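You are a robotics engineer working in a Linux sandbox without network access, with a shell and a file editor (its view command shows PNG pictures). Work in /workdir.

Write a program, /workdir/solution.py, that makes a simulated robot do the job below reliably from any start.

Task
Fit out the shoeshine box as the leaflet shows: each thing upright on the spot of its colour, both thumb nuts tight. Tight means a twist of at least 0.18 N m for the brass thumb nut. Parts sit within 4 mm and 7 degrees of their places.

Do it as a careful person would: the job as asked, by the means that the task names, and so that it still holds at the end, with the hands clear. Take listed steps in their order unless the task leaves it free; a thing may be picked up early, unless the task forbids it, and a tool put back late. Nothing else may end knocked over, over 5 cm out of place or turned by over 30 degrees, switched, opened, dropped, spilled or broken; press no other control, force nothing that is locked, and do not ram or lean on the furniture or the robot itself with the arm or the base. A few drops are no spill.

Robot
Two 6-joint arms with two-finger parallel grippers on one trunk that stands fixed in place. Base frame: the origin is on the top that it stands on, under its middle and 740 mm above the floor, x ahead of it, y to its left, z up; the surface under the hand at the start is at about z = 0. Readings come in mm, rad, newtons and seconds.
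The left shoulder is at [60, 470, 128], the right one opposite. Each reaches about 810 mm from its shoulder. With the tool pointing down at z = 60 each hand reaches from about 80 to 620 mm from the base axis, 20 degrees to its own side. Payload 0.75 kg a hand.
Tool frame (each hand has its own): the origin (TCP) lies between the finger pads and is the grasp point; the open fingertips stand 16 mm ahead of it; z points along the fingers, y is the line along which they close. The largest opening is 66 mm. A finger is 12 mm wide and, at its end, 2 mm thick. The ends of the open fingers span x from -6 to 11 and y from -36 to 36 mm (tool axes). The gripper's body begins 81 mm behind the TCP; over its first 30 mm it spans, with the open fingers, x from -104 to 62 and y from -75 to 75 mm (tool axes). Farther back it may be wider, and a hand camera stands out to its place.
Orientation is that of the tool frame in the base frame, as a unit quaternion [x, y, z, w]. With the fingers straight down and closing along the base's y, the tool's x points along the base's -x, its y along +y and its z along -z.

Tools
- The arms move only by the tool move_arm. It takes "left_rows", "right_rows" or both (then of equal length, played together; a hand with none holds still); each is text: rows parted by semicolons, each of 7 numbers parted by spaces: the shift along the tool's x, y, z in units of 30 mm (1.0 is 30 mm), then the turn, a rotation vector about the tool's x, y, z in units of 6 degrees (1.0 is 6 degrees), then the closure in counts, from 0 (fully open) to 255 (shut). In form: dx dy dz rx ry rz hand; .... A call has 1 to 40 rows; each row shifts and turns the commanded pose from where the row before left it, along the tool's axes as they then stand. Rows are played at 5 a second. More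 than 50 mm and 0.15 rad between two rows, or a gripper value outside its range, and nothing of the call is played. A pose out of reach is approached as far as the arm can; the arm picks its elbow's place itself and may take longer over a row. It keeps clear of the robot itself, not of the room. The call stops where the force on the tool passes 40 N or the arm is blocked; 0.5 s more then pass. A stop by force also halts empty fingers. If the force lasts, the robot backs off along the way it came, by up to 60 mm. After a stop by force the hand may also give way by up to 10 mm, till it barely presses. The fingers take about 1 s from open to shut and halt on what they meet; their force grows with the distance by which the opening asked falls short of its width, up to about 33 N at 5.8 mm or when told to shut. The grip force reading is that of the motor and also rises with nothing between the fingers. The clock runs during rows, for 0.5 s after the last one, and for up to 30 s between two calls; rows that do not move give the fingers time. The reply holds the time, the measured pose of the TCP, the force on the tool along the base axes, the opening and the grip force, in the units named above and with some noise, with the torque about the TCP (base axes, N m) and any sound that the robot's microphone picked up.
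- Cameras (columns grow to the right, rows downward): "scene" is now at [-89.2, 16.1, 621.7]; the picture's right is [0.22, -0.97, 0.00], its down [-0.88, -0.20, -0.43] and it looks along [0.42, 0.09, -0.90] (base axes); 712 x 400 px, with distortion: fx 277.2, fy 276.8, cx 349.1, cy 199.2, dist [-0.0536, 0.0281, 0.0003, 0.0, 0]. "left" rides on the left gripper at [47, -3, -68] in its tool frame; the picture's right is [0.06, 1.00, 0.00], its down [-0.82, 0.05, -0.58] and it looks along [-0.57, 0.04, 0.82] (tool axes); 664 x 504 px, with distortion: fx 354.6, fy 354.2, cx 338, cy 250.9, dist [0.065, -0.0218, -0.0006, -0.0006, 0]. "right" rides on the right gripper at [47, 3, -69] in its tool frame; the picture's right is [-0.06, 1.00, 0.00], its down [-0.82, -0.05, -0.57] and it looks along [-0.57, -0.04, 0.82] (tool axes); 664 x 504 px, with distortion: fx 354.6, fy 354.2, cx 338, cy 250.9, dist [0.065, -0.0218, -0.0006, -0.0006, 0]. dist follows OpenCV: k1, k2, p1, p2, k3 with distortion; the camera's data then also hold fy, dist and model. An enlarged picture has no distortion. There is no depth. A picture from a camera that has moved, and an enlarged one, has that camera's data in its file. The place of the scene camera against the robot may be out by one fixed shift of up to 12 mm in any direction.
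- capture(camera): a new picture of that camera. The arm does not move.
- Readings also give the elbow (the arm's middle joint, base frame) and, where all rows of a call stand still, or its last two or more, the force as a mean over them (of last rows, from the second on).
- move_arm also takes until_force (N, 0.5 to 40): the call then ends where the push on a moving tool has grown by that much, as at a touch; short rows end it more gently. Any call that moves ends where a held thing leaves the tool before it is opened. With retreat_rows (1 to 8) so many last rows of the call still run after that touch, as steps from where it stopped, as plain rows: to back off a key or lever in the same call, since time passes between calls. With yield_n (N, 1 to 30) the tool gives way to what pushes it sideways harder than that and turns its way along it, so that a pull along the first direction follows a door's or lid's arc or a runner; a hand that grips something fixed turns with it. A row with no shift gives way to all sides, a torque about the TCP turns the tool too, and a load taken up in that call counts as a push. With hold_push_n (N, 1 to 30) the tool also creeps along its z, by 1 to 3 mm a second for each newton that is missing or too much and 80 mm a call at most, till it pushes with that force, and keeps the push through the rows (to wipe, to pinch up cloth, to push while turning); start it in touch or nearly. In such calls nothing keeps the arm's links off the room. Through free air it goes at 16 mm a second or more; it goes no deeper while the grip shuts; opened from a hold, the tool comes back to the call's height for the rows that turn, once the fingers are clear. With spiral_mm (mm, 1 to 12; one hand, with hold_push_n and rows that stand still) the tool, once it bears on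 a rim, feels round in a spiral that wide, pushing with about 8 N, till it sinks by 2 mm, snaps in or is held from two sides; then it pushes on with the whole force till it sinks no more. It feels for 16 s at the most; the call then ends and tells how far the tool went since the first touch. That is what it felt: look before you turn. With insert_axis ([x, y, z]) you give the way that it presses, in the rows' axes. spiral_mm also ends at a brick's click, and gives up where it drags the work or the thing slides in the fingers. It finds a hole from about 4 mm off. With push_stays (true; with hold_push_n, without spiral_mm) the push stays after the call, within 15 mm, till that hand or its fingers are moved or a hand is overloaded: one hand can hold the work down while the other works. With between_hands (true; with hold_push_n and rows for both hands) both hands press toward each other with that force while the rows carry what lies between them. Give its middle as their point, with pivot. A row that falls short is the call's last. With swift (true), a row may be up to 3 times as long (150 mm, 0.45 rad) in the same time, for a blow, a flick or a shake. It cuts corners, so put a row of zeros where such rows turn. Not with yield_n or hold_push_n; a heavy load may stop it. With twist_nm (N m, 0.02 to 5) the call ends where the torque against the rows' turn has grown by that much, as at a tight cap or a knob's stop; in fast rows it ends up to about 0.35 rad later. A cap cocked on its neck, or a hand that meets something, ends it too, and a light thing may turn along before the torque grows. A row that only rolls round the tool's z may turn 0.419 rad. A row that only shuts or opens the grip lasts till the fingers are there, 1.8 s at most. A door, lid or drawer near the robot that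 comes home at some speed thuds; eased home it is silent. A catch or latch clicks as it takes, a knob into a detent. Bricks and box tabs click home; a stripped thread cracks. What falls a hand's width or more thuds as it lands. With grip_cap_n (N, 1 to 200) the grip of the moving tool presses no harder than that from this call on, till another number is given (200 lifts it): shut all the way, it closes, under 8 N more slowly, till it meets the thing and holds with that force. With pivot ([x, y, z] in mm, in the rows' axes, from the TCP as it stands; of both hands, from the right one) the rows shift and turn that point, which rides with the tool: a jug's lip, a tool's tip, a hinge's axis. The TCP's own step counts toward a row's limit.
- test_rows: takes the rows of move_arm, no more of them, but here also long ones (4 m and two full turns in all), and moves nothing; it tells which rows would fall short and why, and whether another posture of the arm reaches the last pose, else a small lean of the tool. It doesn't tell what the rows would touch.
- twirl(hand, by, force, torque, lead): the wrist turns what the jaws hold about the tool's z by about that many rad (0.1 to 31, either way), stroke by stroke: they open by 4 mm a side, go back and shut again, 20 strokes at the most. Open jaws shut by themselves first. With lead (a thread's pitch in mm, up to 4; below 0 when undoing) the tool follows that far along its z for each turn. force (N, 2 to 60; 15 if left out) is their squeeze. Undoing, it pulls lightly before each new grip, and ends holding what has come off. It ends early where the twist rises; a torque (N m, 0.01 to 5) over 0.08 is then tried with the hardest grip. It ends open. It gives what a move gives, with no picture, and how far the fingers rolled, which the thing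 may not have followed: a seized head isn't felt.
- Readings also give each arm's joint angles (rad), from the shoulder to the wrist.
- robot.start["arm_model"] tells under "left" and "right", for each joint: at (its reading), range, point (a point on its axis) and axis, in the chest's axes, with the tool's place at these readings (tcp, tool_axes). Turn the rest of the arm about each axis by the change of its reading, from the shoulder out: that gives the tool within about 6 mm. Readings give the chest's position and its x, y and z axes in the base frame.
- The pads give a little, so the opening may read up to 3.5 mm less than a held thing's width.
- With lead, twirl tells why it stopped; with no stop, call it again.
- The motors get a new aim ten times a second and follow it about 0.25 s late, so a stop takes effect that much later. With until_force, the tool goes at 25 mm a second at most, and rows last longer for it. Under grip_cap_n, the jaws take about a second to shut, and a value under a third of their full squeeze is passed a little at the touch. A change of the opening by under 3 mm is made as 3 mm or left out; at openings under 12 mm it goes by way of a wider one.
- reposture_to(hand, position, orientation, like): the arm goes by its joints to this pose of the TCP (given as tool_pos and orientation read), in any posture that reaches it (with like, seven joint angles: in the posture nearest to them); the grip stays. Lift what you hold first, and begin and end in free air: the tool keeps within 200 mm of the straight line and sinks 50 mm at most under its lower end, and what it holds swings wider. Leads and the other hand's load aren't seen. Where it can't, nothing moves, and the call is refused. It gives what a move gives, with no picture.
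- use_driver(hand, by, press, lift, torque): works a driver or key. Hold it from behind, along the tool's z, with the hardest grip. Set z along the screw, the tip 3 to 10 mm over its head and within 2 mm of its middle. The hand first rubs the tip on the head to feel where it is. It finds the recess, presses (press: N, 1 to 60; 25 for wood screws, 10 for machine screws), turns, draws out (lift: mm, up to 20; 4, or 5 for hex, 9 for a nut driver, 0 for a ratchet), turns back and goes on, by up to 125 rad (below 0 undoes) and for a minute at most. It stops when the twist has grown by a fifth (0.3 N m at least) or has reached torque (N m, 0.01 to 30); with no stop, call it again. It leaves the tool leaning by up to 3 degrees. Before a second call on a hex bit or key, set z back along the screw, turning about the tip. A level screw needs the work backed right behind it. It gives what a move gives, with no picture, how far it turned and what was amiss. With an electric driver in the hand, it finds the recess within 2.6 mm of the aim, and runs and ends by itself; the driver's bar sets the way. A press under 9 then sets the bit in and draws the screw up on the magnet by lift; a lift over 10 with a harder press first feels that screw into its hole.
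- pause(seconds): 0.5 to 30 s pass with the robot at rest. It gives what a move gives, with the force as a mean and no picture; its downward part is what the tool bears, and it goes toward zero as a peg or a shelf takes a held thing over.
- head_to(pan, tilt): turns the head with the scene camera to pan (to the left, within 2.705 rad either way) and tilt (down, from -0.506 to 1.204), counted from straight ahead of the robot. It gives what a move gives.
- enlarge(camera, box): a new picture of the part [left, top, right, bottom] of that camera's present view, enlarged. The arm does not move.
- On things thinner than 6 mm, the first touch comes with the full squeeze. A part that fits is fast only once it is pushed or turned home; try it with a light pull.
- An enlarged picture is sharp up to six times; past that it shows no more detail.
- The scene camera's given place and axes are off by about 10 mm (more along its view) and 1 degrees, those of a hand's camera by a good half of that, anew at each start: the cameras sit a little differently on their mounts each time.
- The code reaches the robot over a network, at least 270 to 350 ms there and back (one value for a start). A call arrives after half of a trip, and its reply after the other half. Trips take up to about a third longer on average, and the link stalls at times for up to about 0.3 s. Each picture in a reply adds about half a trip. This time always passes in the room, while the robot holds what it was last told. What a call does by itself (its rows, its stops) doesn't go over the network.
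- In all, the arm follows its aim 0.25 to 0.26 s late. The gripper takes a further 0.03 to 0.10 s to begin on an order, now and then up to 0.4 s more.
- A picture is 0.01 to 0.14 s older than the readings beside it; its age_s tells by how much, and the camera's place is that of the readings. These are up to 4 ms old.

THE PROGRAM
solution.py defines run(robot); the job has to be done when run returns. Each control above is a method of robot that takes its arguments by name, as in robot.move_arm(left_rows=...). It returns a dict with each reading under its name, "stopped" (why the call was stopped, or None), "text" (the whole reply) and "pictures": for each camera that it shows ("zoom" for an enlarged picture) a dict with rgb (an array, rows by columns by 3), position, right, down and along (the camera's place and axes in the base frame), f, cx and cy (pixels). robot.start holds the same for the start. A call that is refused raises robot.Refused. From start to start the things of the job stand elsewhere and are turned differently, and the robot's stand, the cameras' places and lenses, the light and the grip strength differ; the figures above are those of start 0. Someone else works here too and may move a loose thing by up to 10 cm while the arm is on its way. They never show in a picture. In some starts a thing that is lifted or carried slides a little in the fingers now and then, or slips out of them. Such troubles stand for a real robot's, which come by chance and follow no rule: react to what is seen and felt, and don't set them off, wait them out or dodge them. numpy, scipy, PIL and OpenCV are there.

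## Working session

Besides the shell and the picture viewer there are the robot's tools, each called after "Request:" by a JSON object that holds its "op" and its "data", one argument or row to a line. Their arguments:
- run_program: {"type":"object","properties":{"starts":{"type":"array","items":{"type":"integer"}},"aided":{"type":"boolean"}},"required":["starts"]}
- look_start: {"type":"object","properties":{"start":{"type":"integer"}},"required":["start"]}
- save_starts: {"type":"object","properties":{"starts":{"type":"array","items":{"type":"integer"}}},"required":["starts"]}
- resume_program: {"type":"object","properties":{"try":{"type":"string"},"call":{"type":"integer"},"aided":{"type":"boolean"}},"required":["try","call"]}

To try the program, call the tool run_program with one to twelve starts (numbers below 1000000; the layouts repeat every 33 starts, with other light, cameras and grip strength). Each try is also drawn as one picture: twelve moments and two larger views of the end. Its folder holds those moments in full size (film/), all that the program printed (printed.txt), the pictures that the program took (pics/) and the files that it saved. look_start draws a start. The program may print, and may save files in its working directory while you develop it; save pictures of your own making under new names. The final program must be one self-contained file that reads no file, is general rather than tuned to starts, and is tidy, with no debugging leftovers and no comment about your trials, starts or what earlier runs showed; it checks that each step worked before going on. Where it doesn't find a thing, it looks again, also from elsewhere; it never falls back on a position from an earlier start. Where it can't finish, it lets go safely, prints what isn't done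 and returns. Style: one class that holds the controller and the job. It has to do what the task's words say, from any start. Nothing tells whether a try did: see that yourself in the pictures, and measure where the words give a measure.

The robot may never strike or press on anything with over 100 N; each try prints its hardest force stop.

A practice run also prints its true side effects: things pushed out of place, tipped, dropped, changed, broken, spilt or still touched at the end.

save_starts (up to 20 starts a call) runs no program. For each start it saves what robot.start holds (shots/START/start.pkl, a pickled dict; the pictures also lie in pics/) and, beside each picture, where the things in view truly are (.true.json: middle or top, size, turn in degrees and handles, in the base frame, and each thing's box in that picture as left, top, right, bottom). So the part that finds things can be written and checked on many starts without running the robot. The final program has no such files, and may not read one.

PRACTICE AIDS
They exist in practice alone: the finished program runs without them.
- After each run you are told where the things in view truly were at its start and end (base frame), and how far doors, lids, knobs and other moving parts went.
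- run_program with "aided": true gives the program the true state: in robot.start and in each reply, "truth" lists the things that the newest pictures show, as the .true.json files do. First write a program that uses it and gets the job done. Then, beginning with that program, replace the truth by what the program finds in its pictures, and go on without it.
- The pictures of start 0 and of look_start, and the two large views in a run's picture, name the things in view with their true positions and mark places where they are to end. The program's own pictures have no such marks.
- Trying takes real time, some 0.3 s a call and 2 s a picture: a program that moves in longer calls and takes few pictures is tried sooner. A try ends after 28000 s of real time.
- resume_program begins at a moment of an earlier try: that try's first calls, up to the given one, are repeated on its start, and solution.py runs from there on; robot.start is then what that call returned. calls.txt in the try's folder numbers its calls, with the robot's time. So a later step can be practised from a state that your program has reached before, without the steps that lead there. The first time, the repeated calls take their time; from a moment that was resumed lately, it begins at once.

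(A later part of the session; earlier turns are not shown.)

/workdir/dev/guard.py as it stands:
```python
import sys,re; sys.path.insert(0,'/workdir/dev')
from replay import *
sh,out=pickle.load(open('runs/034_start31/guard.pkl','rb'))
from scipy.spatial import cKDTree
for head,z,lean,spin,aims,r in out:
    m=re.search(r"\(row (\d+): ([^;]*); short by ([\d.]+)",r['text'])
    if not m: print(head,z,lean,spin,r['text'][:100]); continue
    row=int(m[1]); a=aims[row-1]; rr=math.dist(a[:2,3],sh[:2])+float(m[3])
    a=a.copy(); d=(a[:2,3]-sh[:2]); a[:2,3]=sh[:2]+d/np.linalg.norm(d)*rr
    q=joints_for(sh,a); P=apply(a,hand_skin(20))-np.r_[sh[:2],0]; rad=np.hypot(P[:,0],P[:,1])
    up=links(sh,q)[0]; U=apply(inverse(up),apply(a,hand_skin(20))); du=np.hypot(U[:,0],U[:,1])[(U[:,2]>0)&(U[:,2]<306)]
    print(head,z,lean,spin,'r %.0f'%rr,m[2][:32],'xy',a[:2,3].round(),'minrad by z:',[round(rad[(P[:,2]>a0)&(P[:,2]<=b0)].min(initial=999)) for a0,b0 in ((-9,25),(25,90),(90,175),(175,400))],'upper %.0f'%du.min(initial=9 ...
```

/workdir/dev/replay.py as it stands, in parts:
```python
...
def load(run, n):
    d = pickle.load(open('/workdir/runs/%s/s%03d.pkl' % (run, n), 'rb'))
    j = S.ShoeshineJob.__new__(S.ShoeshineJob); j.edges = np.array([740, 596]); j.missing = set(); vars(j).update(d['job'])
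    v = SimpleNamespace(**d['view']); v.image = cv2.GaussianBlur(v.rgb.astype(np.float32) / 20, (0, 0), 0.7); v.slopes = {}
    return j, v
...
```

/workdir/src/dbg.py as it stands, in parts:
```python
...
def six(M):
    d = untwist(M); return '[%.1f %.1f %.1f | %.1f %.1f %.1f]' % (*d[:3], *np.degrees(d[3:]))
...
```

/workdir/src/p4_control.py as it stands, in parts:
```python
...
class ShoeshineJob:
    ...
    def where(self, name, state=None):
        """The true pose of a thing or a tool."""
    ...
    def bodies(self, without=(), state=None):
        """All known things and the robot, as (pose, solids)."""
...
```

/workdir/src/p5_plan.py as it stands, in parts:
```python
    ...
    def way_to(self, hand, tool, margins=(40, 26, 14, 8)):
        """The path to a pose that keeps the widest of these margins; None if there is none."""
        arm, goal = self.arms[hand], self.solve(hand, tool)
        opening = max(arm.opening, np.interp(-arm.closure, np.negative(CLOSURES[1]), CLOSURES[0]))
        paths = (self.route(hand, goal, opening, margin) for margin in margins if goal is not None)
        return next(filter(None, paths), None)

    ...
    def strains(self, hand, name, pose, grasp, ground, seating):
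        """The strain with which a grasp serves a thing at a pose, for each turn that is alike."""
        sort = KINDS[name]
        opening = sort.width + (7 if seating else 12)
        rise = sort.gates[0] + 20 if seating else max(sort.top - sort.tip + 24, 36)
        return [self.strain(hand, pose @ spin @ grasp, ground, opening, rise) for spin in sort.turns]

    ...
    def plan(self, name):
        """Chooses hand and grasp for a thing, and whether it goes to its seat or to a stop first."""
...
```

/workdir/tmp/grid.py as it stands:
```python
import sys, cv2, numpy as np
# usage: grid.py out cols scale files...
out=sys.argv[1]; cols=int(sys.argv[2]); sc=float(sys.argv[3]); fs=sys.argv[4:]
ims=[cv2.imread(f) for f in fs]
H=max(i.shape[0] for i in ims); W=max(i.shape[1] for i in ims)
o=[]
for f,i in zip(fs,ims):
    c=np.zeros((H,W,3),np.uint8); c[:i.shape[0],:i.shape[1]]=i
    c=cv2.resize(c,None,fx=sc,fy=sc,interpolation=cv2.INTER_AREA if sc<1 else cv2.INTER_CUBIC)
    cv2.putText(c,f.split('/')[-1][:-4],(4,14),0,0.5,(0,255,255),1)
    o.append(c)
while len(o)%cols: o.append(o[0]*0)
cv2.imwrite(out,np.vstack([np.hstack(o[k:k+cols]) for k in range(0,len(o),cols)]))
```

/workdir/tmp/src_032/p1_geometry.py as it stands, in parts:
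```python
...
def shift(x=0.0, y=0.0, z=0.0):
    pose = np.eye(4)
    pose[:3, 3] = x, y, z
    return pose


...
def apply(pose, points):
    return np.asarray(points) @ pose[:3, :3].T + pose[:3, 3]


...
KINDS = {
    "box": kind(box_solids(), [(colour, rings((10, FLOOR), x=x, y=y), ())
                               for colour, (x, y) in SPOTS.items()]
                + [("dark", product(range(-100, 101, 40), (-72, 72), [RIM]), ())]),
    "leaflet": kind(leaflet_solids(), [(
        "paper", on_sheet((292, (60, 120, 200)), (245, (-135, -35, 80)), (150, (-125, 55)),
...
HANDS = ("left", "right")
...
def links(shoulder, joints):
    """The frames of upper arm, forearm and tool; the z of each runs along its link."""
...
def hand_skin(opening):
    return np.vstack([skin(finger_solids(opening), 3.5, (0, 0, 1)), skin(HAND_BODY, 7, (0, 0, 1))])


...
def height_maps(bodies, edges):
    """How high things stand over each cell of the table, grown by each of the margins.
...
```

```bash
cd /workdir; for r in runs/037_*; do echo "== $r"; grep -E "VERDICT|TROUBLE|MISPL|REVOKED|PRESENT|SET ASIDE" $r/log.txt | cut -c1-420 | head -12; done; cat tmp/plan_all.txt
```

```text
== runs/037_start1
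MISPLACED green jar [-3.2 2.4 0.2 | 0.1 -0.1 -134.9]
VERDICT t2261 long div 1.0/0, short div 1 1.6/0, short div 2 1.0/0, brush 1.7(-0.4 -1.4 -1.0), white 1.1(-0.4 0.0 -1.0), blue 1.8(-1.4 -0.6 -1.0), green 2.0(-1.6 0.6 -1.0), red 1.5(-0.6 1.0 -1.0), black 1.2(-0.6 0.4 -1.0), bar 1.0/0, nut 1 0.2, nut 2 0.2, footrest 0.0/0
== runs/037_start12
TROUBLE 191 the short divider 1 has turned in the fingers
SET ASIDE 191
PRESENT 193
TROUBLE 422 the green jar is not where it was
VERDICT t2067 long div 1.0/0, short div 1 1.0/0, short div 2 1.4/0, brush 1.4(-1.0 0.0 -1.0), white 1.4(1.0 0.0 -1.0), blue 1.4(0.0 -1.0 -1.0), green 1.0(0.0 0.0 -1.0), red 1.4(0.0 -1.0 -1.0), black 1.4(1.0 0.0 -1.0), bar 1.0/0, nut 1 1.0, nut 2 0.0, footrest 1.0/0
== runs/037_start14
TROUBLE 198 the short divider 2 has turned in the fingers
SET ASIDE 198
PRESENT 200
MISPLACED white bottle [1.5 -2.6 -0.1 | 0.3 0.0 120.2]
MISPLACED red jar [3.0 -2.5 0.0 | 0.1 -0.2 119.9]
TROUBLE 843 the nut 1 has turned in the fingers
SET ASIDE 843
PRESENT 845
PRESENT 851
PRESENT 858
VERDICT t2425 long div 1.4/0, short div 1 1.0/0, short div 2 1.7/0, brush 2.4(2.0 -1.0 -1.0), white 2.2(2.0 0.0 -1.0), blue 2.4(2.0 -1.0 -1.0), green 1.4(0.0 -1.0 -1.0), red 1.7(1.0 -1.0 -1.0), black 2.4(2.0 -1.0 -1.0), bar 1.4/0, nut 1 0.0, nut 2 1.0, footrest 1.4/0
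== runs/037_start16
TROUBLE 448 the red jar is not where it was
VERDICT t1978 long div 1.4/0, short div 1 1.7/0, short div 2 1.4/0, brush 2.1(1.0 1.5 -1.0), white 1.8(-1.0 1.1 -1.0), blue 1.1(0.4 -0.3 -1.0), green 1.9(0.3 1.6 -1.0), red 1.1(-0.2 -0.4 -1.0), black 2.1(1.3 1.3 -1.0), bar 1.4/0, nut 1 0.3, nut 2 0.7, footrest 1.4/0
== runs/037_start18
TROUBLE 124 the long divider does not go in
SET ASIDE 124
PRESENT 126
TROUBLE 489 the red jar has turned in the fingers
SET ASIDE 489
PRESENT 491
VERDICT t2110 long div 1.4/0, short div 1 1.2/0, short div 2 1.4/0, brush 1.3(-0.7 -0.0 -1.0), white 1.3(0.0 -0.9 -1.0), blue 2.0(-0.2 -1.8 -1.0), green 1.1(0.4 -0.2 -1.0), red 1.5(0.1 -1.1 -1.0), black 2.4(0.9 -1.9 -1.0), bar 1.4/0, nut 1 1.1, nut 2 1.1, footrest 1.0/0
== runs/037_start19
VERDICT t1935 long div 1.4/0, short div 1 1.0/0, short div 2 1.2/0, brush 2.3(1.6 -1.4 -1.0), white 1.5(-0.4 -1.0 -1.0), blue 1.2(0.6 0.4 -1.0), green 2.6(0.4 -2.4 -1.0), red 1.5(-0.6 1.0 -1.0), black 1.2(0.4 -0.6 -1.0), bar 0.0/0, nut 1 0.2, nut 2 1.2, footrest 0.0/0
== runs/037_start20
MISPLACED blue bottle [4.0 -1.7 -0.1 | 0.1 -0.0 59.8]
MISPLACED green jar [2.5 1.4 -0.1 | -0.1 0.2 -150.1]
TROUBLE 806 the footrest has turned in the fingers
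SET ASIDE 806
PRESENT 808
PRESENT 813
PRESENT 827
VERDICT t2141 long div 1.0/0, short div 1 1.0/0, short div 2 1.3/0, brush 2.6(1.9 -1.4 -1.0), white 3.3(1.6 -2.7 -1.0), blue 2.2(1.9 0.1 -1.0), green 2.2(0.3 -1.9 -1.0), red 1.7(0.8 -1.1 -1.0), black 2.5(2.2 0.8 -1.0), bar 1.0/0, nut 1 0.9, nut 2 0.9, footrest 1.0/0
== runs/037_start22
MISPLACED green jar [-2.8 -3.6 0.1 | 0.1 0.1 -14.8]
VERDICT t2029 long div 1.0/0, short div 1 1.0/0, short div 2 1.3/0, brush 1.4(0.2 0.9 -1.0), white 2.1(-0.5 -1.8 -1.0), blue 1.9(-0.6 1.5 -1.0), green 2.7(0.0 2.6 -1.0), red 1.1(0.3 -0.2 -1.0), black 1.0(-0.1 0.1 -1.0), bar 0.0/0, nut 1 0.9, nut 2 0.7, footrest 0.0/1
== runs/037_start23
TROUBLE 246 the short divider 2 does not go in
SET ASIDE 246
PRESENT 248
MISPLACED blue bottle [4.0 -1.2 0.1 | -0.1 -0.1 120.1]
MISPLACED blue bottle [4.7 -0.5 0.1 | 0.0 0.0 120.0]
TROUBLE 555 the green jar has turned in the fingers
SET ASIDE 555
PRESENT 557
VERDICT t2367 long div 1.4/1, short div 1 1.4/0, short div 2 1.7/0, brush 2.2(1.9 -0.2 -1.0), white 2.3(1.9 1.0 -1.0), blue 2.0(1.7 0.1 -1.0), green 1.1(0.3 -0.2 -1.0), red 1.9(1.1 -1.1 -1.0), black 1.5(1.1 0.0 -1.0), bar 1.0/1, nut 1 1.8, nut 2 0.6, footrest 1.0/0
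== runs/037_start25
VERDICT t1664 long div 1.0/0, short div 1 1.4/0, short div 2 1.0/0, brush 1.2(0.4 -0.6 -1.0), white 1.5(-0.6 1.0 -1.0), blue 3.2(-1.7 2.6 -1.0), green 1.7(-0.4 1.4 -1.0), red 1.1(-0.4 -0.0 -1.0), black 2.2(-1.4 -1.4 -1.0), bar 1.0/0, nut 1 0.8, nut 2 0.8, footrest 1.0/0
== runs/037_start30
VERDICT t1619 long div 1.0/0, short div 1 1.6/0, short div 2 1.5/0, brush 1.0(0.1 -0.1 -1.0), white 1.3(-0.4 -0.8 -1.0), blue 1.4(-0.8 -0.5 -1.0), green 2.0(0.9 1.5 -1.0), red 1.2(-0.7 -0.1 -1.0), black 1.0(-0.1 0.1 -1.0), bar 1.0/0, nut 1 0.4, nut 2 0.9, footrest 1.0/0
== runs/037_start31
TROUBLE 126 the left arm was held up on its way
TROUBLE 137 the left arm was held up on its way
TROUBLE 148 the left arm was held up on its way
TROUBLE 159 the left arm was held up on its way
TROUBLE 170 the left arm was held up on its way
TROUBLE 181 the left arm was held up on its way
TROUBLE 192 the left arm was held up on its way
TROUBLE 203 the left arm was held up on its way
TROUBLE 214 the left arm was held up on its way
TROUBLE 225 the left arm was held up on its way
VERDICT t579 long div 1.4/0, short div 1 328.0/77!!, short div 2 1.1/0, brush 408.5(408.1 -12.0 -12.0)!!, white 261.4(147.8 -215.3 -12.0)!!, blue 263.4(253.9 -69.1 -12.0)!!, green 351.0(309.2 -165.7 -12.0)!!, red 279.1(278.8 -4.8 -12.0)!!, black 331.1(319.9 84.6 -12.0)!!, bar 276.2/8!!, nut 1 180.5!!, nut 2 226.1!!, footrest 373.5/18!!
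0 [640 560] L0@-11 L10@-32 L10@32 L29 R29 R0>L29 R0 R19 R39(2.4) L0@3 R0>L0 R0 L0@-10 11s
1 [640 592] L19@-1 L10@-32>R10@32 L10@-32 R26(2.5) R26 R0 R0>L10(2.7) R19(2.1) R0(3.8) R19@61 L0 R0 L26@-3(2.6) 9s
2 [748 560] L0@-11 L10@-32 L10@-32 R13(2.4) R29 L29(2.0) R13 R19 R39(2.4) L10@-14 L0 R0(2.5) L10@-13 8s
3 [744 696] L0@-11 L10@-32 L10@-32 L29 R29 R0>L0 R0 R19 R39(2.4) L0@11 R0>L0 R0 L0@-10 11s
4 [640 692] L0@-11 L10@-32 L10@32 R0>L19 R29 R10>L0 R10 R19 L29 L0@11 L0 L10>R0 L0@-10 8s
5 [744 600] L29@10(2.5) L29@-28>R10@32 L29@-28(2.3) R10 R0 R0 R26 R0 R13 R10@14 R0>L0 R13>R0 L13@-7>R0@-10 15s
6 [748 560] L0@-11 L19@-25 L10@-32 R0 R19 R29 R0 R10 R19 L10@-121>L10@14 L0 R10>R0 L10@-13 12s
7 [740 688] L0@-11 L10@-32 L0@-20 R0 R19 R0>L0 R13 R19 L19 L10@-14 R0>L0 R0 L10@-13 15s
8 [640 560] L19@-1 L10@-32>R10@-32 L10@-32 R0 R19 R29 R0 R19 R19 R10@14 R0>L0 R0 L19@-15(2.1) 14s
9 [752 600] L19@-1 L29@-28(2.5) L10@-32 R29 R19 R0 R10>L10(2.5) L19 R0(3.5) L26@-10 R0>L0 R0 L0@-17>R29@-18 23s
10 [748 600] L19@-1 L19@-25>R10@-32 L10@-32 R0 R10 R19 R0 R10 R19 R0@11 R0>L0 R0 L29@-18 16s
11 [748 560] L0@-11 L10@-41 L10@-32 R0>L19 R29 L29 R13 L13 R0>L0 L0@-3 R0>L0 R0 L0@-10 15s
12 [740 596] L10@-14 L10@-32>R10@-32 L10@-32 R0 R10 R26 R0 R19 R19 R10@14 R0>L0 R0 L26@-24 12s
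13 [748 700] L0@-11 L0@-20 L0@-20 R0>L19 R29 R0>L0 R13 L10 R0>L13 L0@3 R0>L0 R0 L0@-17 17s
14 [752 560] L10@-14 L10@-32>R10@-32 L10@-32 R0 R10 R19 R13 R0 R13 L26@-132>R0@-11 L0 R26>R0 L19@-15 10s
15 [640 596] L10@0 L10@-32 L10@-32 R10 R10 R19 R10>L0 R13>L0 R10>L10 L10@14 R0>L0 L19(11.8) L10@-14 15s
16 [748 692] L0@-11 L10@-32 L10@-41 R0>L29 R29 R0>L0 R13 R26 R0>L0 L10@14 L0 R0 L10@-13 8s
17 [640 560] L0@-11 L10@-32 L10@-32 R0>L29 L29 R0>L0 R26(2.5) R29 L29 L10@-14 R0>L0 R0(4.2) L10@-13 16s
18 [740 560] L10@-14 L19@-25>R10@-32 L19@-25 R0 R0 R19 R0 R0 R10 R0@56 R0>L0 R10>R0 L26@-24 14s
19 [748 692] L0@-11 L10@-41 L10@32 R10>L19 L0 R10>L0 R13 R26 R10>L0 L0@-18 R0>L0 R0 L0@-17 14s
20 [640 560] L29@10(2.4) L10@-41>R10@-32 L19@-25 R0 R19 R29 R0 R10 R19 R10@-14 L0(2.2) R0 L13@-7>R19@-12 7s
21 [640 640] L0@-11 L0@-29 L10@41 R0 R19 R10>L0 R0 L10 R29 L10@0 R0>L0 R0 L0@-17 12s
22 [752 592] L10@-14 L10@-32>R10@-32 L10@-32 R0 R19 R29 R0 R10 R19 R13@-21 R0>L0 R0 L19@-15 10s
23 [748 560] L19@-1 L10@-32>L10@-32 R10@-41 R0 L29 R19 R13 R19 R19 L26@10 R0>L0 R13>R0 L19@-15 12s
24 [748 560] L0@-11 L10@-32 L10@-41 R0 R19 R0>L0 R0 R19 L19 L10@0 R0>L0 R0 L10@-13 12s
25 [744 560] L10@-14 R29@28(2.0) L10@-32 R0 R19 R29 R0 R10 R26(2.6) L29@64(2.7) R0>L0 R0 L19@-15 12s
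26 [692 560] L0@-11 L19@-25 L10@-41 R0 R10 R19 R0 R0 R13 R0@56 R0>L0 R13>R0 L10@-13 12s
27 [700 644] L0@-11 L10@-32 L10@-32 R0 R10 R29 R0 R10 R26 L10@0 L0 R0 L0@-10 5s
28 [744 692] L0@-11 L10@-32 L10@32 L29 R29 R0>L0 R10 R19 R39(2.3) L0@-18 L0 R19>R0 L0@-10 9s
29 [744 692] L0@-11 L0@-29 L10@-41 R26 R29 R10>L0 R0 R19 R29(2.4) L0@-11 R0>L0 R0 L0@-10 11s
30 [652 548] L19@-16(2.7) R39@31(3.2) R39@40(3.9) R0 R0 R0 R13 R0 R0 R0@-3 R0(2.1) R0 L0@-17>R0@-10 5s
31 [692 564] L10@0 L0@29 L10@41 R0 L10 R10>L0 R13 R19 R39(2.4) L0@3 L0 R0 L0@-10 7s
32 [640 704] L0@-11 L10@-32 L10@32 L29 R19 R10 R0>L0 R29(2.1) R0>L19 L0@11 R0>L0 R0(2.0) L10@-14 13s
```

```bash
cd /workdir; grep -n -E "STOP|TROUBLE|PLAN|RECOVER|reach" runs/037_start31/log.txt | cut -c1-520 | head -20
```

```text
47:== 44 t95 PLAN long divider left cost 0.4 direct True grasp [-11.4 0.0 38.8 | 0.0 180.0 0.0]
82:== 80 t175 PLAN short divider 1 left cost 0.9 direct True grasp [41.1 -0.0 40.0 | -179.4 0.0 15.3]
130:== 122 t272 PLAN short divider 2 left cost 6.7 direct False grasp [49.1 -0.0 40.7 | -169.7 0.0 60.0]
133:125 move_arm  None left hand out of reach, approached as far as the arm can: row 9 (row 9: the arm would meet the robot's body; short by 4.0 mm and 0.0 rad)
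134:TROUBLE 126 the left arm was held up on its way
135:RECOVER 126
139:== 133 t305 PLAN short divider 2 left cost 8.2 direct False grasp [49.1 -0.0 40.7 | -169.7 0.0 60.0]
142:136 move_arm  None left hand out of reach, approached as far as the arm can: row 9 (row 9: the arm would meet the robot's body; short by 6.0 mm and 0.0 rad)
143:TROUBLE 137 the left arm was held up on its way
144:RECOVER 137
148:== 144 t335 PLAN short divider 2 left cost 9.8 direct False grasp [49.1 -0.0 40.7 | -169.7 0.0 60.0]
151:147 move_arm  None left hand out of reach, approached as far as the arm can: row 9 (row 9: the arm would meet the robot's body; short by 7.0 mm and 0.0 rad)
152:TROUBLE 148 the left arm was held up on its way
153:RECOVER 148
157:== 155 t365 PLAN short divider 2 left cost 11.1 direct False grasp [49.1 -0.0 40.7 | -169.7 0.0 60.0]
160:158 move_arm  None left hand out of reach, approached as far as the arm can: row 9 (row 9: the arm would meet the robot's body; short by 8.0 mm and 0.0 rad)
161:TROUBLE 159 the left arm was held up on its way
162:RECOVER 159
166:== 166 t396 PLAN short divider 2 left cost 12.6 direct False grasp [49.1 -0.0 40.7 | -169.7 0.0 60.0]
169:169 move_arm  None left hand out of reach, approached as far as the arm can: row 9 (row 9: the arm would meet the robot's body; short by 8.0 mm and 0.0 rad)
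```

```bash
cd /workdir; sed -n 128,140p runs/037_start31/log.txt | cut -c1-250; ls runs/037_start31/s12*; sed -n 118,128p runs/037_start31/calls.txt | cut -c1-300
cat > tmp/g31.py <<'E'
import sys; sys.path.insert(0,'/workdir/dev')
from replay import *
j,v=load('037_start31',124); name='short divider 2'; hand='left'; sort=KINDS[name]
print(six(j.where(name)), j.arms[hand].shoulder, j.state[j.slot[hand]].round(3))
ground=height_maps(j.bodies((name,*HANDS)),j.edges)
for k,g in enumerate(sort.grasps):
    st=j.strains(hand,name,j.where(name),g,ground,False)
    print(k,six(g),np.round(st,1))
p=j.plan(name); print(p.way,p.cost,six(p.grasp))
rise=sort.top-sort.tip+8
j.arms[hand].closure=190
path=j.way_to(hand,shift(z=rise+14)@j.where(name)@p.grasp,(14,8,4)); sh=j.arms[hand].shoulder
for q in path:
    a=links(sh,q)[2]; P=apply(a,hand_skin(17))-np.r_[sh[:2],0]; rad=np.hypot(P[:,0],P[:,1])
    print(q.round(2),a[:3,3].round(),'r %.0f'%math.dist(a[:2,3],sh[:2]),[round(rad[(P[:,2]>a0)&(P[:,2]<=b0)].min(initial=999)) for a0,b0 in ((-9,25),(25,90),(90,130),(130,175),(175,400))])
E
python tmp/g31.py
```

```text
   121 scene sees holder: True  0.29 n777 s1.3  // 0.91 n777 s0.9 [-1.6 -3.7 -0.0 | -0.0 -0.0 0.5]  OFF -2.7 2.4 0.0 yaw -0.4
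   122 scene sees box: True  0.96 n971 s0.5   OFF -3.1 2.3 -0.4 yaw -0.1
== 122 t272 PLAN short divider 2 left cost 6.7 direct False grasp [49.1 -0.0 40.7 | -169.7 0.0 60.0]
   124 left sees holder: True  0.90 n517 s0.6   OFF -3.2 2.9 0.0 yaw -0.3
   124 left sees short divider 2: True  1.00 n86 s0.7   OFF -2.6 2.3 0.1 yaw -0.2
125 move_arm  None left hand out of reach, approached as far as the arm can: row 9 (row 9: the arm would meet the robot's body; short by 4.0 mm and 0.0 rad)
TROUBLE 126 the left arm was held up on its way
RECOVER 126
  127 opening 23.5 -> 23.5 force 0.1
  129 opening 66.0 -> 65.9 force 0.0
   133 scene sees box: True  0.95 n1215 s0.4   OFF -3.1 2.3 -0.4 yaw -0.1
== 133 t305 PLAN short divider 2 left cost 8.2 direct False grasp [49.1 -0.0 40.7 | -169.7 0.0 60.0]
   135 left sees holder: True  0.88 n528 s0.4  // 0.88 n529 s0.4 [0.1 -0.2 -0.0 | -0.0 -0.0 0.0]  OFF -3.4 2.8 0.0 yaw -0.3
runs/037_start31/s120.pkl
runs/037_start31/s121.pkl
runs/037_start31/s122.pkl
runs/037_start31/s124.pkl
118 272.7 s capture
119 273.7 s enlarge
120 274.5 s capture
121 275.1 s enlarge
122 275.9 s enlarge
123 285.1 s move_arm
124 285.4 s capture
125 288.4 s move_arm
126 291.3 s move_arm
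127 292.5 s move_arm
128 294.1 s move_arm
[170.0 413.3 12.1 | -0.2 -0.0 -101.4] [ 60.  470.  127.8] [-0.02  0.    0.    0.09  0.01  0.01  0.    0.    0.   -0.   -0.23 -3.19  0.57  0.01 -0.   -0.    4.27 -0.45 -4.12  0.   -0.   -0.  ]
0 [-31.9 0.0 37.8 | -0.0 -154.2 -0.0] [inf inf]
1 [-35.0 0.0 38.7 | -0.0 -167.4 -0.0] [inf inf]
2 [-38.4 0.0 38.8 | 0.0 180.0 0.0] [inf inf]
3 [-41.1 0.0 40.0 | 0.0 170.3 0.0] [inf inf]
4 [-43.9 0.0 40.8 | 0.0 160.5 0.0] [inf inf]
5 [-46.6 0.0 41.0 | 0.0 150.8 0.0] [inf inf]
6 [-49.1 0.0 40.7 | 0.0 141.0 0.0] [inf 3.3]
7 [-22.9 0.0 37.8 | -0.0 -154.2 -0.0] [inf inf]
8 [-26.0 0.0 38.7 | -0.0 -167.4 -0.0] [inf inf]
9 [-29.4 0.0 38.8 | 0.0 180.0 0.0] [inf inf]
10 [-32.1 0.0 40.0 | 0.0 170.3 0.0] [inf inf]
11 [-34.9 0.0 40.8 | 0.0 160.5 0.0] [inf inf]
12 [-37.6 0.0 41.0 | 0.0 150.8 0.0] [inf inf]
13 [-40.1 0.0 40.7 | 0.0 141.0 0.0] [inf inf]
14 [-13.9 0.0 37.8 | -0.0 -154.2 -0.0] [inf inf]
15 [-17.0 0.0 38.7 | -0.0 -167.4 -0.0] [inf inf]
16 [-20.4 0.0 38.8 | 0.0 180.0 0.0] [inf inf]
17 [-23.1 0.0 40.0 | 0.0 170.3 0.0] [inf inf]
18 [-25.9 0.0 40.8 | 0.0 160.5 0.0] [inf inf]
19 [-28.6 0.0 41.0 | 0.0 150.8 0.0] [inf inf]
20 [-31.1 0.0 40.7 | 0.0 141.0 0.0] [inf inf]
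6 8.224490173764696 [49.1 -0.0 40.7 | -169.7 0.0 60.0]
[-1.29  0.12  2.1   0.19  1.52 -2.8 ] [141. 320.  89.] r 171 [999, 156, 157, 160, 128]
[-1.28  0.08  2.11  0.2   1.54 -2.78] [143. 329.  96.] r 164 [999, 149, 149, 151, 122]
[-1.26  0.04  2.13  0.2   1.57 -2.76] [145. 338. 103.] r 157 [999, 146, 142, 143, 116]
[-1.25 -0.    2.14  0.21  1.59 -2.74] [146. 347. 109.] r 150 [999, 999, 135, 135, 111]
[-1.23 -0.04  2.16  0.22  1.61 -2.72] [147. 356. 116.] r 143 [999, 999, 127, 127, 105]
[-1.21 -0.08  2.17  0.23  1.63 -2.7 ] [147. 366. 121.] r 136 [999, 999, 120, 119, 99]
[-1.21 -0.08  2.17  0.23  1.63 -2.7 ] [147. 366. 121.] r 136 [999, 999, 120, 119, 99]
[-1.22 -0.05  2.2   0.23  1.58 -2.72] [147. 366. 107.] r 136 [999, 126, 120, 119, 99]
[-1.22 -0.01  2.23  0.23  1.52 -2.74] [147. 366.  92.] r 136 [999, 121, 119, 119, 99]
```

```bash
cd /workdir; python dev/guard.py | cut -c1-170 | awk 'NR<=200' | grep -E "^-0.9 |^-0.6 " 
```

```text
-0.6 20 -0.5 0 r 120 the arm would meet the robot's b xy [159. 402.] minrad by z: [105, 109, 100, 169] upper 104
-0.6 20 -0.5 -2.0 r 133 the arm would meet the robot's b xy [170. 395.] minrad by z: [116, 115, 97, 168] upper 96
-0.6 20 0 0 r 141 the arm would meet the robot's b xy [176. 390.] minrad by z: [128, 115, 79, 109] upper 113
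-0.6 20 0 1.5 r 153 the arm would meet the robot's b xy [186. 384.] minrad by z: [133, 116, 77, 121] upper 124
-0.6 20 0.3 0 r 197 the arm would meet the robot's b xy [223. 359.] minrad by z: [181, 111, 109, 101] upper 120
-0.6 50 -0.5 0 r 129 the arm would meet the robot's b xy [166. 397.] minrad by z: [999, 114, 109, 161] upper 108
-0.6 50 -0.5 -2.0 r 133 the arm would meet the robot's b xy [170. 395.] minrad by z: [999, 116, 97, 108] upper 96
-0.6 50 0 0 r 131 the arm would meet the robot's b xy [168. 396.] minrad by z: [999, 111, 69, 99] upper 110
-0.6 50 0 1.5 r 148 the arm would meet the robot's b xy [182. 386.] minrad by z: [999, 113, 72, 116] upper 77
-0.6 50 0.3 0 r 144 the arm would meet the robot's b xy [179. 389.] minrad by z: [999, 109, 56, 48] upper 89
-0.6 120 -0.5 0 r 73 the arm would meet the robot's b xy [120. 429.] minrad by z: [999, 999, 59, 53] upper 76
-0.6 120 -0.5 -2.0 r 74 the arm would meet the robot's b xy [121. 428.] minrad by z: [999, 999, 56, 38] upper 61
-0.6 120 0 0 r 72 the arm would meet the robot's b xy [119. 429.] minrad by z: [999, 999, 49, 10] upper 54
-0.6 120 0 1.5 r 75 the arm would meet the robot's b xy [122. 428.] minrad by z: [999, 999, 38, 1] upper 57
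-0.6 120 0.3 0 r 68 the arm would meet the robot's b xy [116. 432.] minrad by z: [999, 999, 4, 3] upper 34
-0.6 190 -0.5 0 every row is in reach
-0.6 190 -0.5 -2.0 every row is in reach
-0.6 190 0 0 every row is in reach
-0.6 190 0 1.5 every row is in reach
-0.6 190 0.3 0 r 63 the arm can't take that pose fro xy [112. 434.] minrad by z: [999, 999, 60, 2] upper 88
-0.9 20 -0.5 0 r 120 the arm would meet the robot's b xy [135. 376.] minrad by z: [105, 109, 100, 169] upper 104
-0.9 20 -0.5 -2.0 r 131 the arm would meet the robot's b xy [141. 367.] minrad by z: [114, 113, 95, 166] upper 94
-0.9 20 0 0 r 141 the arm would meet the robot's b xy [148. 360.] minrad by z: [128, 115, 79, 109] upper 113
-0.9 20 0 1.5 r 153 the arm would meet the robot's b xy [155. 350.] minrad by z: [133, 116, 77, 121] upper 124
-0.9 20 0.3 0 r 195 the arm would meet the robot's b xy [181. 317.] minrad by z: [179, 109, 107, 99] upper 119
-0.9 50 -0.5 0 r 128 the arm would meet the robot's b xy [140. 370.] minrad by z: [999, 113, 108, 160] upper 107
-0.9 50 -0.5 -2.0 r 131 the arm would meet the robot's b xy [141. 367.] minrad by z: [999, 114, 95, 106] upper 94
-0.9 50 0 0 r 131 the arm would meet the robot's b xy [141. 367.] minrad by z: [999, 111, 69, 99] upper 110
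-0.9 50 0 1.5 r 148 the arm would meet the robot's b xy [152. 354.] minrad by z: [999, 113, 72, 116] upper 77
-0.9 50 0.3 0 r 144 the arm would meet the robot's b xy [150. 357.] minrad by z: [999, 109, 56, 48] upper 89
-0.9 120 -0.5 0 r 74 the arm would meet the robot's b xy [106. 412.] minrad by z: [999, 999, 60, 54] upper 77
-0.9 120 -0.5 -2.0 r 74 the arm would meet the robot's b xy [106. 412.] minrad by z: [999, 999, 56, 38] upper 61
-0.9 120 0 0 r 72 the arm would meet the robot's b xy [105. 414.] minrad by z: [999, 999, 49, 10] upper 54
-0.9 120 0 1.5 r 75 the arm would meet the robot's b xy [107. 411.] minrad by z: [999, 999, 38, 1] upper 57
-0.9 120 0.3 0 r 68 the arm would meet the robot's b xy [102. 417.] minrad by z: [999, 999, 4, 3] upper 34
-0.9 190 -0.5 0 every row is in reach
-0.9 190 -0.5 -2.0 every row is in reach
-0.9 190 0 0 every row is in reach
-0.9 190 0 1.5 every row is in reach
-0.9 190 0.3 0 every row is in reach
```

```bash
cd /workdir; cat > tmp/sec.sh <<'E'
#!/bin/bash
# sec.sh run from to : log lines with call numbers in the range
awk -v a=$2 -v b=$3 '{ for(i=1;i<=2;i++) if ($i ~ /^[0-9]+$/) { n=$i+0; break } } n>=a && n<=b' /workdir/runs/$1/log.txt | sed 's/  */ /g' | cut -c1-${4:-190}
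E
chmod +x tmp/sec.sh; for r in 23 20 14; do grep -n -B22 MISPL runs/037_start$r/log.txt | grep -v "sees box" | sed 's/  */ /g' | cut -c1-150 | head -44; echo; done
```

```text
464- 435 right sees blue bottle: True 0.79 n97 s1.4 // 0.79 n97 s1.3 [0.7 1.2 -0.3 | 0.1 0.0 -0.1] OFF -0.2 3.9 -0.6
465- 437 right sees blue bottle: True 0.81 n100 s1.6 [-0.7 -0.7 0.3 | 0.0 0.0 -0.0] // 0.79 n100 s1.1 [-0.8 -0.8 0.4 | 0.0 0.0 -0.1] OFF -0.9 3.1 -0.5
466- 439 align 5.4/5.5(2) 0.0/0.5(2)
467- 445 lower True 0.0/49.3(2) 0.3/38.0(3) 0.5/25.5(2) 0.9/13.9(3) 1.0/5.7(3) 0.6/1.6(2) 1.0/-0.0(3) f [-0.5, 0.1, 3.1]
468- 446 opening 0.0 -> 39.0 force 21.1
469- 448 right sees blue bottle: True 0.77 n153 s2.5 [0.2 2.6 0.6 | 1.8 -1.6 0.1] // 0.65 n142 s1.7 [6.5 5.9 1.1 | 4.1 -6.0 -0.0] // 0.66 n140 s0.9 [6
470- in hand [0.4 0.4 54.6 | 6.8 -16.3 44.7] opening 39.0
471- 451 right sees blue bottle: True 0.76 n148 s0.8 // 0.72 n158 s0.5 [-1.4 -1.8 0.0 | -1.6 1.3 0.0] // 0.71 n154 s0.5 [0.8 -0.5 0.3 | -0.3 -0.8 0.0]
472- in hand [0.4 0.4 54.5 | 6.5 -15.8 44.7] opening 39.0
475- 454 align 0.9/3.6(0) 0.6/-1.3(-2)
476- 460 lower True 0.6/36.7(-2) 0.7/24.3(0) 1.5/16.4(1) 1.3/7.9(0) 0.7/7.0(0) 1.5/3.1(1) 1.1/-1.4(-0) f [-2.5, -3.6, -0.4]
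477- 461 right sees blue bottle: True 0.67 n150 s0.5 // 0.67 n150 s0.1 [-0.1 -0.1 0.1 | 0.1 -0.0 -0.0] // 0.68 n150 s0.1 [-0.2 -0.1 0.1 | 0.0 -0.0 0.1
478- in hand [0.5 0.5 54.4 | 6.5 -15.8 44.7] opening 39.0
481- 464 align 1.6/3.3(1) 0.6/1.1(1)
482- 464 lower True 0.6/2.8(1) f [-0.8, -1.2, 0.6]
483- 465 opening 48.0 -> 48.8 force 0.0
485- 468 right sees blue bottle: True 0.76 n82 s3.0 [-2.7 -3.3 0.1 | -0.1 0.0 -0.0] // 0.77 n81 s1.5 [-2.9 -3.4 0.2 | -0.1 0.0 -0.0] // 0.77 n83 s1.3 
486:MISPLACED blue bottle [4.0 -1.2 0.1 | -0.1 -0.1 120.1]
--
490- 472 right sees blue bottle: True 0.89 n64 s2.3 [0.1 -0.2 -0.2 | 0.0 0.1 -0.0] // 0.94 n64 s0.9 [-0.8 -1.1 0.1 | 0.1 0.1 -0.0] OFF -3.4 1.9 0.1
491- 474 right sees blue bottle: True 0.86 n87 s0.6 // 0.84 n86 s0.4 [0.3 0.1 0.1 | -0.0 -0.0 0.0] OFF -3.3 2.2 0.2
492- 476 align 2.7/4.8(2) 0.9/-1.7(2)
493- 481 lower True 0.9/47.1(2) 0.9/37.6(3) 0.7/24.3(2) 0.9/11.0(2) 0.4/3.5(2) 1.5/0.3(2) f [-0.1, 1.0, 2.5]
494- 482 opening 0.0 -> 39.0 force 21.7
495- 484 right sees blue bottle: True 0.82 n145 s1.1 // 0.71 n146 s1.3 [2.0 3.9 0.2 | 3.0 -2.4 0.0] // 0.71 n145 s0.7 [2.0 4.0 0.2 | 3.0 -2.4 0.0] OFF
496- in hand [0.2 0.4 56.3 | 11.6 -27.4 44.5] opening 39.0
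497- 486 right sees blue bottle: True 0.67 n154 s2.4 [1.9 2.1 -0.2 | 1.7 -1.6 0.0] // 0.67 n163 s0.6 [2.1 1.9 -0.2 | 1.6 -1.8 -0.0] // 0.73 n148 s0.3 
498- in hand [-0.2 -0.0 56.5 | 10.6 -25.2 44.6] opening 39.0
501- 490 align 1.8/8.1(2) 0.9/5.8(1) 0.6/0.3(2)
502- 494 lower True 0.6/38.3(2) 0.7/30.7(0) 0.7/17.7(1) 1.8/6.4(1) 0.8/0.7(1) f [1.2, 0.5, 0.9]
503- 495 right sees blue bottle: True 0.74 n162 s2.1 [0.0 0.5 0.1 | 0.8 -0.4 0.2] // 0.71 n160 s0.7 [-0.1 0.6 0.2 | 1.0 -0.5 0.0] // 0.67 n162 s0.2 [0
504- in hand [0.1 0.2 56.4 | 10.0 -24.6 44.5] opening 39.0
507- 498 align 1.5/-1.1(2) 0.7/0.6(2)
508- 498 lower True 0.7/2.3(2) f [-2.0, 0.3, 1.5]
509- 499 opening 48.0 -> 48.8 force 0.1
511- 502 right sees blue bottle: True 0.87 n83 s3.5 [-2.9 -4.4 0.1 | 0.0 -0.0 -0.0] // 0.86 n84 s1.4 [-3.0 -4.5 0.1 | 0.0 0.0 0.1] // 0.87 n88 s1.6 [-
512:MISPLACED blue bottle [4.7 -0.5 0.1 | 0.0 0.0 120.0]

346- 342 right sees blue bottle: True 0.86 n110 s2.7 [0.5 -0.3 0.8 | 0.0 -0.1 -0.0] // 0.86 n110 s2.7 [0.5 -0.3 0.8 | 0.0 -0.1 -0.0] OFF -4.5 -1.0 -0.
347- 344 right sees blue bottle: True 0.86 n92 s0.7 // 0.85 n92 s0.4 [-0.4 0.2 0.0 | 0.0 0.0 -0.0] OFF -4.9 -0.9 -0.5
348- 346 align 3.8/6.8(-0) 0.7/2.1(1)
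349- 352 lower True 0.7/50.9(1) 0.9/40.9(3) 0.8/27.4(2) 0.3/14.2(2) 0.9/5.1(2) 0.5/0.9(3) 0.6/-2.1(2) f [0.9, 0.2, 1.7]
350- 353 opening 0.0 -> 38.9 force 33.2
351- 355 right sees blue bottle: True 0.91 n177 s1.7 [-1.1 2.3 0.3 | 1.5 0.4 -0.0] OFF -4.8 -0.5 0.7
352- in hand [0.2 -1.1 53.7 | 25.5 -19.2 102.5] opening 38.9
353- 357 right sees blue bottle: True 0.78 n175 s0.5 // 0.77 n175 s0.4 [-0.1 -0.4 -0.1 | 0.2 0.2 -0.0] // 0.78 n173 s0.2 [0.1 0.2 -0.2 | 0.4 -0.0 -0.2
354- in hand [0.2 -1.1 53.9 | 25.5 -19.1 102.5] opening 38.9
357- 359 align 0.8/0.9(1)
358- 364 lower True 0.8/38.9(1) 0.7/26.9(-0) 2.1/22.6(0) 1.4/16.7(0) 2.4/6.8(1) 1.4/1.6(2) f [0.9, -0.4, 1.9]
359- 365 right sees blue bottle: True 0.84 n172 s0.5 // 0.79 n178 s0.8 [-0.1 2.1 -0.2 | 2.3 0.2 0.0] // 0.83 n175 s0.1 [-0.1 -0.1 -0.0 | 0.2 0.1 -0.0]
360- in hand [0.2 -1.0 53.8 | 25.4 -19.1 102.5] opening 38.9
363- 370 align 2.8/0.2(1) 1.5/-1.8(2) 1.2/-1.9(3) 1.2/-1.5(1)
364- 370 lower True 1.2/0.2(1) f [3.5, 3.0, 0.9]
365- 371 opening 48.0 -> 48.6 force 0.0
367- 374 right sees blue bottle: True 0.86 n89 s2.2 [0.6 -3.2 -0.1 | 0.0 -0.0 -0.0] // 0.85 n91 s0.8 [0.6 -3.3 -0.0 | 0.0 -0.0 -0.0] // 0.85 n89 s0.7 
368:MISPLACED blue bottle [4.0 -1.7 -0.1 | 0.1 -0.0 59.8]
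--
397- 416 right sees green jar: True 0.72 n39 s1.2 // 0.69 n40 s0.8 [-0.3 1.7 0.2 | -0.0 -0.1 0.0] OFF -4.4 -0.3 -0.2
398- 418 right sees green jar: True 1.00 n41 s4.3 [-0.7 -0.2 1.7 | -0.0 -0.0 0.0] OFF -5.5 -0.4 0.8
399- 420 align 1.3/-0.1(3) 0.3/-0.3(3)
400- 424 lower True 0.3/22.3(3) 0.5/10.7(3) 0.1/3.9(3) 0.1/1.2(2) 0.4/0.3(2) f [-0.7, -0.5, 2.5]
401- 425 opening 0.0 -> 43.6 force 32.7
402- 427 right sees green jar: True 0.92 n52 s0.7 OFF -5.4 0.4 0.6
403- in hand [0.2 0.1 42.7 | -1.9 12.5 14.8] opening 43.6
404- 430 right sees green jar: True 0.97 n49 s1.5 [1.3 0.5 -0.3 | 0.5 -1.3 0.0] OFF -5.1 -0.1 -0.1
405- in hand [-0.1 0.1 43.0 | -2.2 13.9 14.8] opening 43.6
408- 432 align 0.7/1.9(1)
409- 436 lower True 0.7/39.9(1) 0.8/29.6(2) 1.2/17.1(2) 0.8/5.5(2) 0.4/0.9(2) f [-0.2, 0.7, 2.0]
410- 437 right sees green jar: True 1.00 n49 s0.8 OFF -5.4 0.5 0.6
411- in hand [-0.2 0.1 43.2 | -2.4 14.6 14.8] opening 43.6
414- 440 align 1.1/-1.5(1) 1.1/-1.5(5)
415- 440 lower True 1.1/0.2(5) f [1.2, 2.3, 4.6]
416- 441 opening 52.6 -> 53.6 force 0.1
418- 444 right sees green jar: True 0.83 n51 s1.8 [-2.1 -0.6 -0.1 | -0.2 -0.1 0.0] // 0.83 n51 s1.2 [-2.1 -0.6 -0.1 | -0.2 -0.1 -0.0] // 0.88 n43 s0.7
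419:MISPLACED green jar [2.5 1.4 -0.1 | -0.1 0.2 -150.1]

461- 404 right sees white bottle: True 0.84 n100 s2.6 [-0.6 -0.8 0.7 | -0.1 0.1 0.0] // 0.83 n100 s2.6 [-0.6 -0.8 0.7 | -0.1 0.1 -0.0] OFF -4.7 1.8 -0
462- 406 right sees white bottle: True 0.78 n77 s2.8 [1.2 0.4 -0.6 | 0.1 -0.1 0.0] // 0.77 n77 s2.6 [1.3 0.4 -0.6 | 0.1 -0.1 -0.1] OFF -3.6 2.1 -0.9
463- 408 align 5.1/5.6(3) 1.0/-0.5(3)
464- 414 lower True 1.0/48.3(3) 0.2/37.6(3) 1.2/26.3(3) 0.8/12.9(2) 0.3/4.0(3) 0.3/1.3(3) 0.3/-0.1(2) f [0.5, 0.4, 2.4]
465- 415 opening 0.0 -> 38.6 force 32.8
466- 417 right sees white bottle: True 0.87 n130 s2.3 [3.1 0.2 0.7 | 0.4 -1.4 0.0] // 0.81 n137 s1.3 [3.1 0.2 1.1 | 0.6 -2.0 0.0] // 0.84 n135 s0.7 [3
467- in hand [-1.0 -0.1 53.9 | 2.5 -8.3 29.9] opening 38.6
468- 420 right sees white bottle: True 0.95 n134 s0.6 OFF -4.1 2.3 -0.4
469- in hand [-0.8 -0.1 53.9 | 2.5 -8.8 29.9] opening 38.6
472- 425 align 1.7/3.0(-1) 1.4/4.9(1) 1.2/3.8(1) 0.6/3.3(0)
473- 429 lower True 0.6/41.3(0) 1.4/31.4(2) 1.6/17.7(1) 0.8/6.0(1) 0.8/0.9(2) f [0.8, 1.1, 1.5]
474- 430 right sees white bottle: True 0.91 n133 s0.6 OFF -3.7 1.6 -0.1
475- in hand [-0.9 -0.1 53.9 | 2.5 -8.4 29.9] opening 38.6
478- 434 align 1.5/0.8(1) 1.4/-0.3(1) 0.5/0.1(0)
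479- 434 lower True 0.5/1.8(0) f [-0.3, 0.3, 0.1]
480- 435 opening 48.0 -> 48.7 force 0.1
482- 438 right sees white bottle: True 0.87 n69 s2.7 [-3.2 -0.1 -0.2 | 0.1 -0.2 0.0] // 0.83 n69 s1.4 [-3.3 -0.2 -0.1 | 0.1 -0.1 -0.0] // 0.86 n69 s0.
483:MISPLACED white bottle [1.5 -2.6 -0.1 | 0.3 0.0 120.2]
--
562- 548 right sees red jar: True 0.85 n55 s0.6 // 0.85 n55 s0.6 [0.5 0.2 0.1 | 0.0 0.1 -0.0] OFF -3.3 2.2 -0.2
563- 550 right sees red jar: True 0.89 n66 s3.7 [-0.7 -0.1 1.2 | 0.1 0.1 -0.0] // 0.89 n66 s3.6 [-0.7 -0.1 1.3 | 0.1 0.1 -0.1] OFF -3.9 2.2 0.8
564- 552 align 4.2/4.2(1) 1.3/0.1(2)
565- 556 lower True 1.3/22.7(2) 0.7/11.3(3) 0.4/4.2(3) 0.3/1.3(2) 1.3/-0.8(2) f [-0.3, 0.6, 2.4]
566- 557 opening 0.0 -> 44.0 force 33.2
567- 559 right sees red jar: True 0.75 n78 s3.9 [4.3 1.4 -1.9 | 0.4 -4.4 -0.0] // 0.79 n73 s1.9 [6.1 2.7 -2.2 | 2.0 -6.3 -0.0] // 0.78 n74 s0.9 [6.1 2
568- in hand [-2.1 -0.4 42.7 | -0.8 6.6 15.2] opening 44.0
569- 562 right sees red jar: True 0.58 n66 s2.3 [-0.6 -0.6 -0.6 | -0.3 0.5 0.2] // 0.80 n66 s1.9 [-0.4 -0.5 -3.9 | -0.6 -0.4 -0.2] // 0.82 n66 s0.7 [-
570- in hand [-1.4 -0.4 46.6 | -0.2 6.9 15.4] opening 43.4
573- 565 align 2.3/1.2(-1) 1.4/1.7(-1)
574- 570 lower True 1.4/39.7(-1) 1.2/31.8(1) 0.9/21.6(2) 0.9/10.5(2) 0.7/2.7(2) 0.7/0.5(2) f [0.6, -0.1, 1.9]
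575- 571 right sees red jar: True 0.77 n64 s0.8 // 0.81 n62 s0.7 [-0.1 0.4 0.0 | 0.5 -0.1 0.0] // 0.83 n62 s0.3 [-0.1 0.4 -0.1 | 0.4 0.0 0.0] OFF -2.5
576- in hand [-1.3 -0.4 46.6 | -0.4 7.0 15.3] opening 43.4
579- 574 align 1.1/0.8(1) 0.7/-0.1(-0)
580- 574 lower True 0.7/1.6(-0) f [-0.8, -1.2, -0.3]
581- 575 opening 52.6 -> 53.5 force 0.1
583- 578 right sees red jar: True 0.93 n53 s2.5 [-3.4 -0.8 0.0 | -0.1 -0.1 0.0] OFF -4.1 1.3 0.7
584:MISPLACED red jar [3.0 -2.5 0.0 | 0.1 -0.2 119.9]
```

```bash
cd /workdir; python tmp/grid.py tmp/a.jpg 2 0.75 runs/037_start23/v448_right.jpg runs/037_start23/v461_right.jpg runs/037_start23/v486_right.jpg runs/037_start14/v430_right.jpg; ls runs/037_start23/v46*
```

```text
runs/037_start23/v461_right.jpg
runs/037_start23/v462_scene.jpg
runs/037_start23/v468_right.jpg
runs/037_start23/v469_scene.jpg
```

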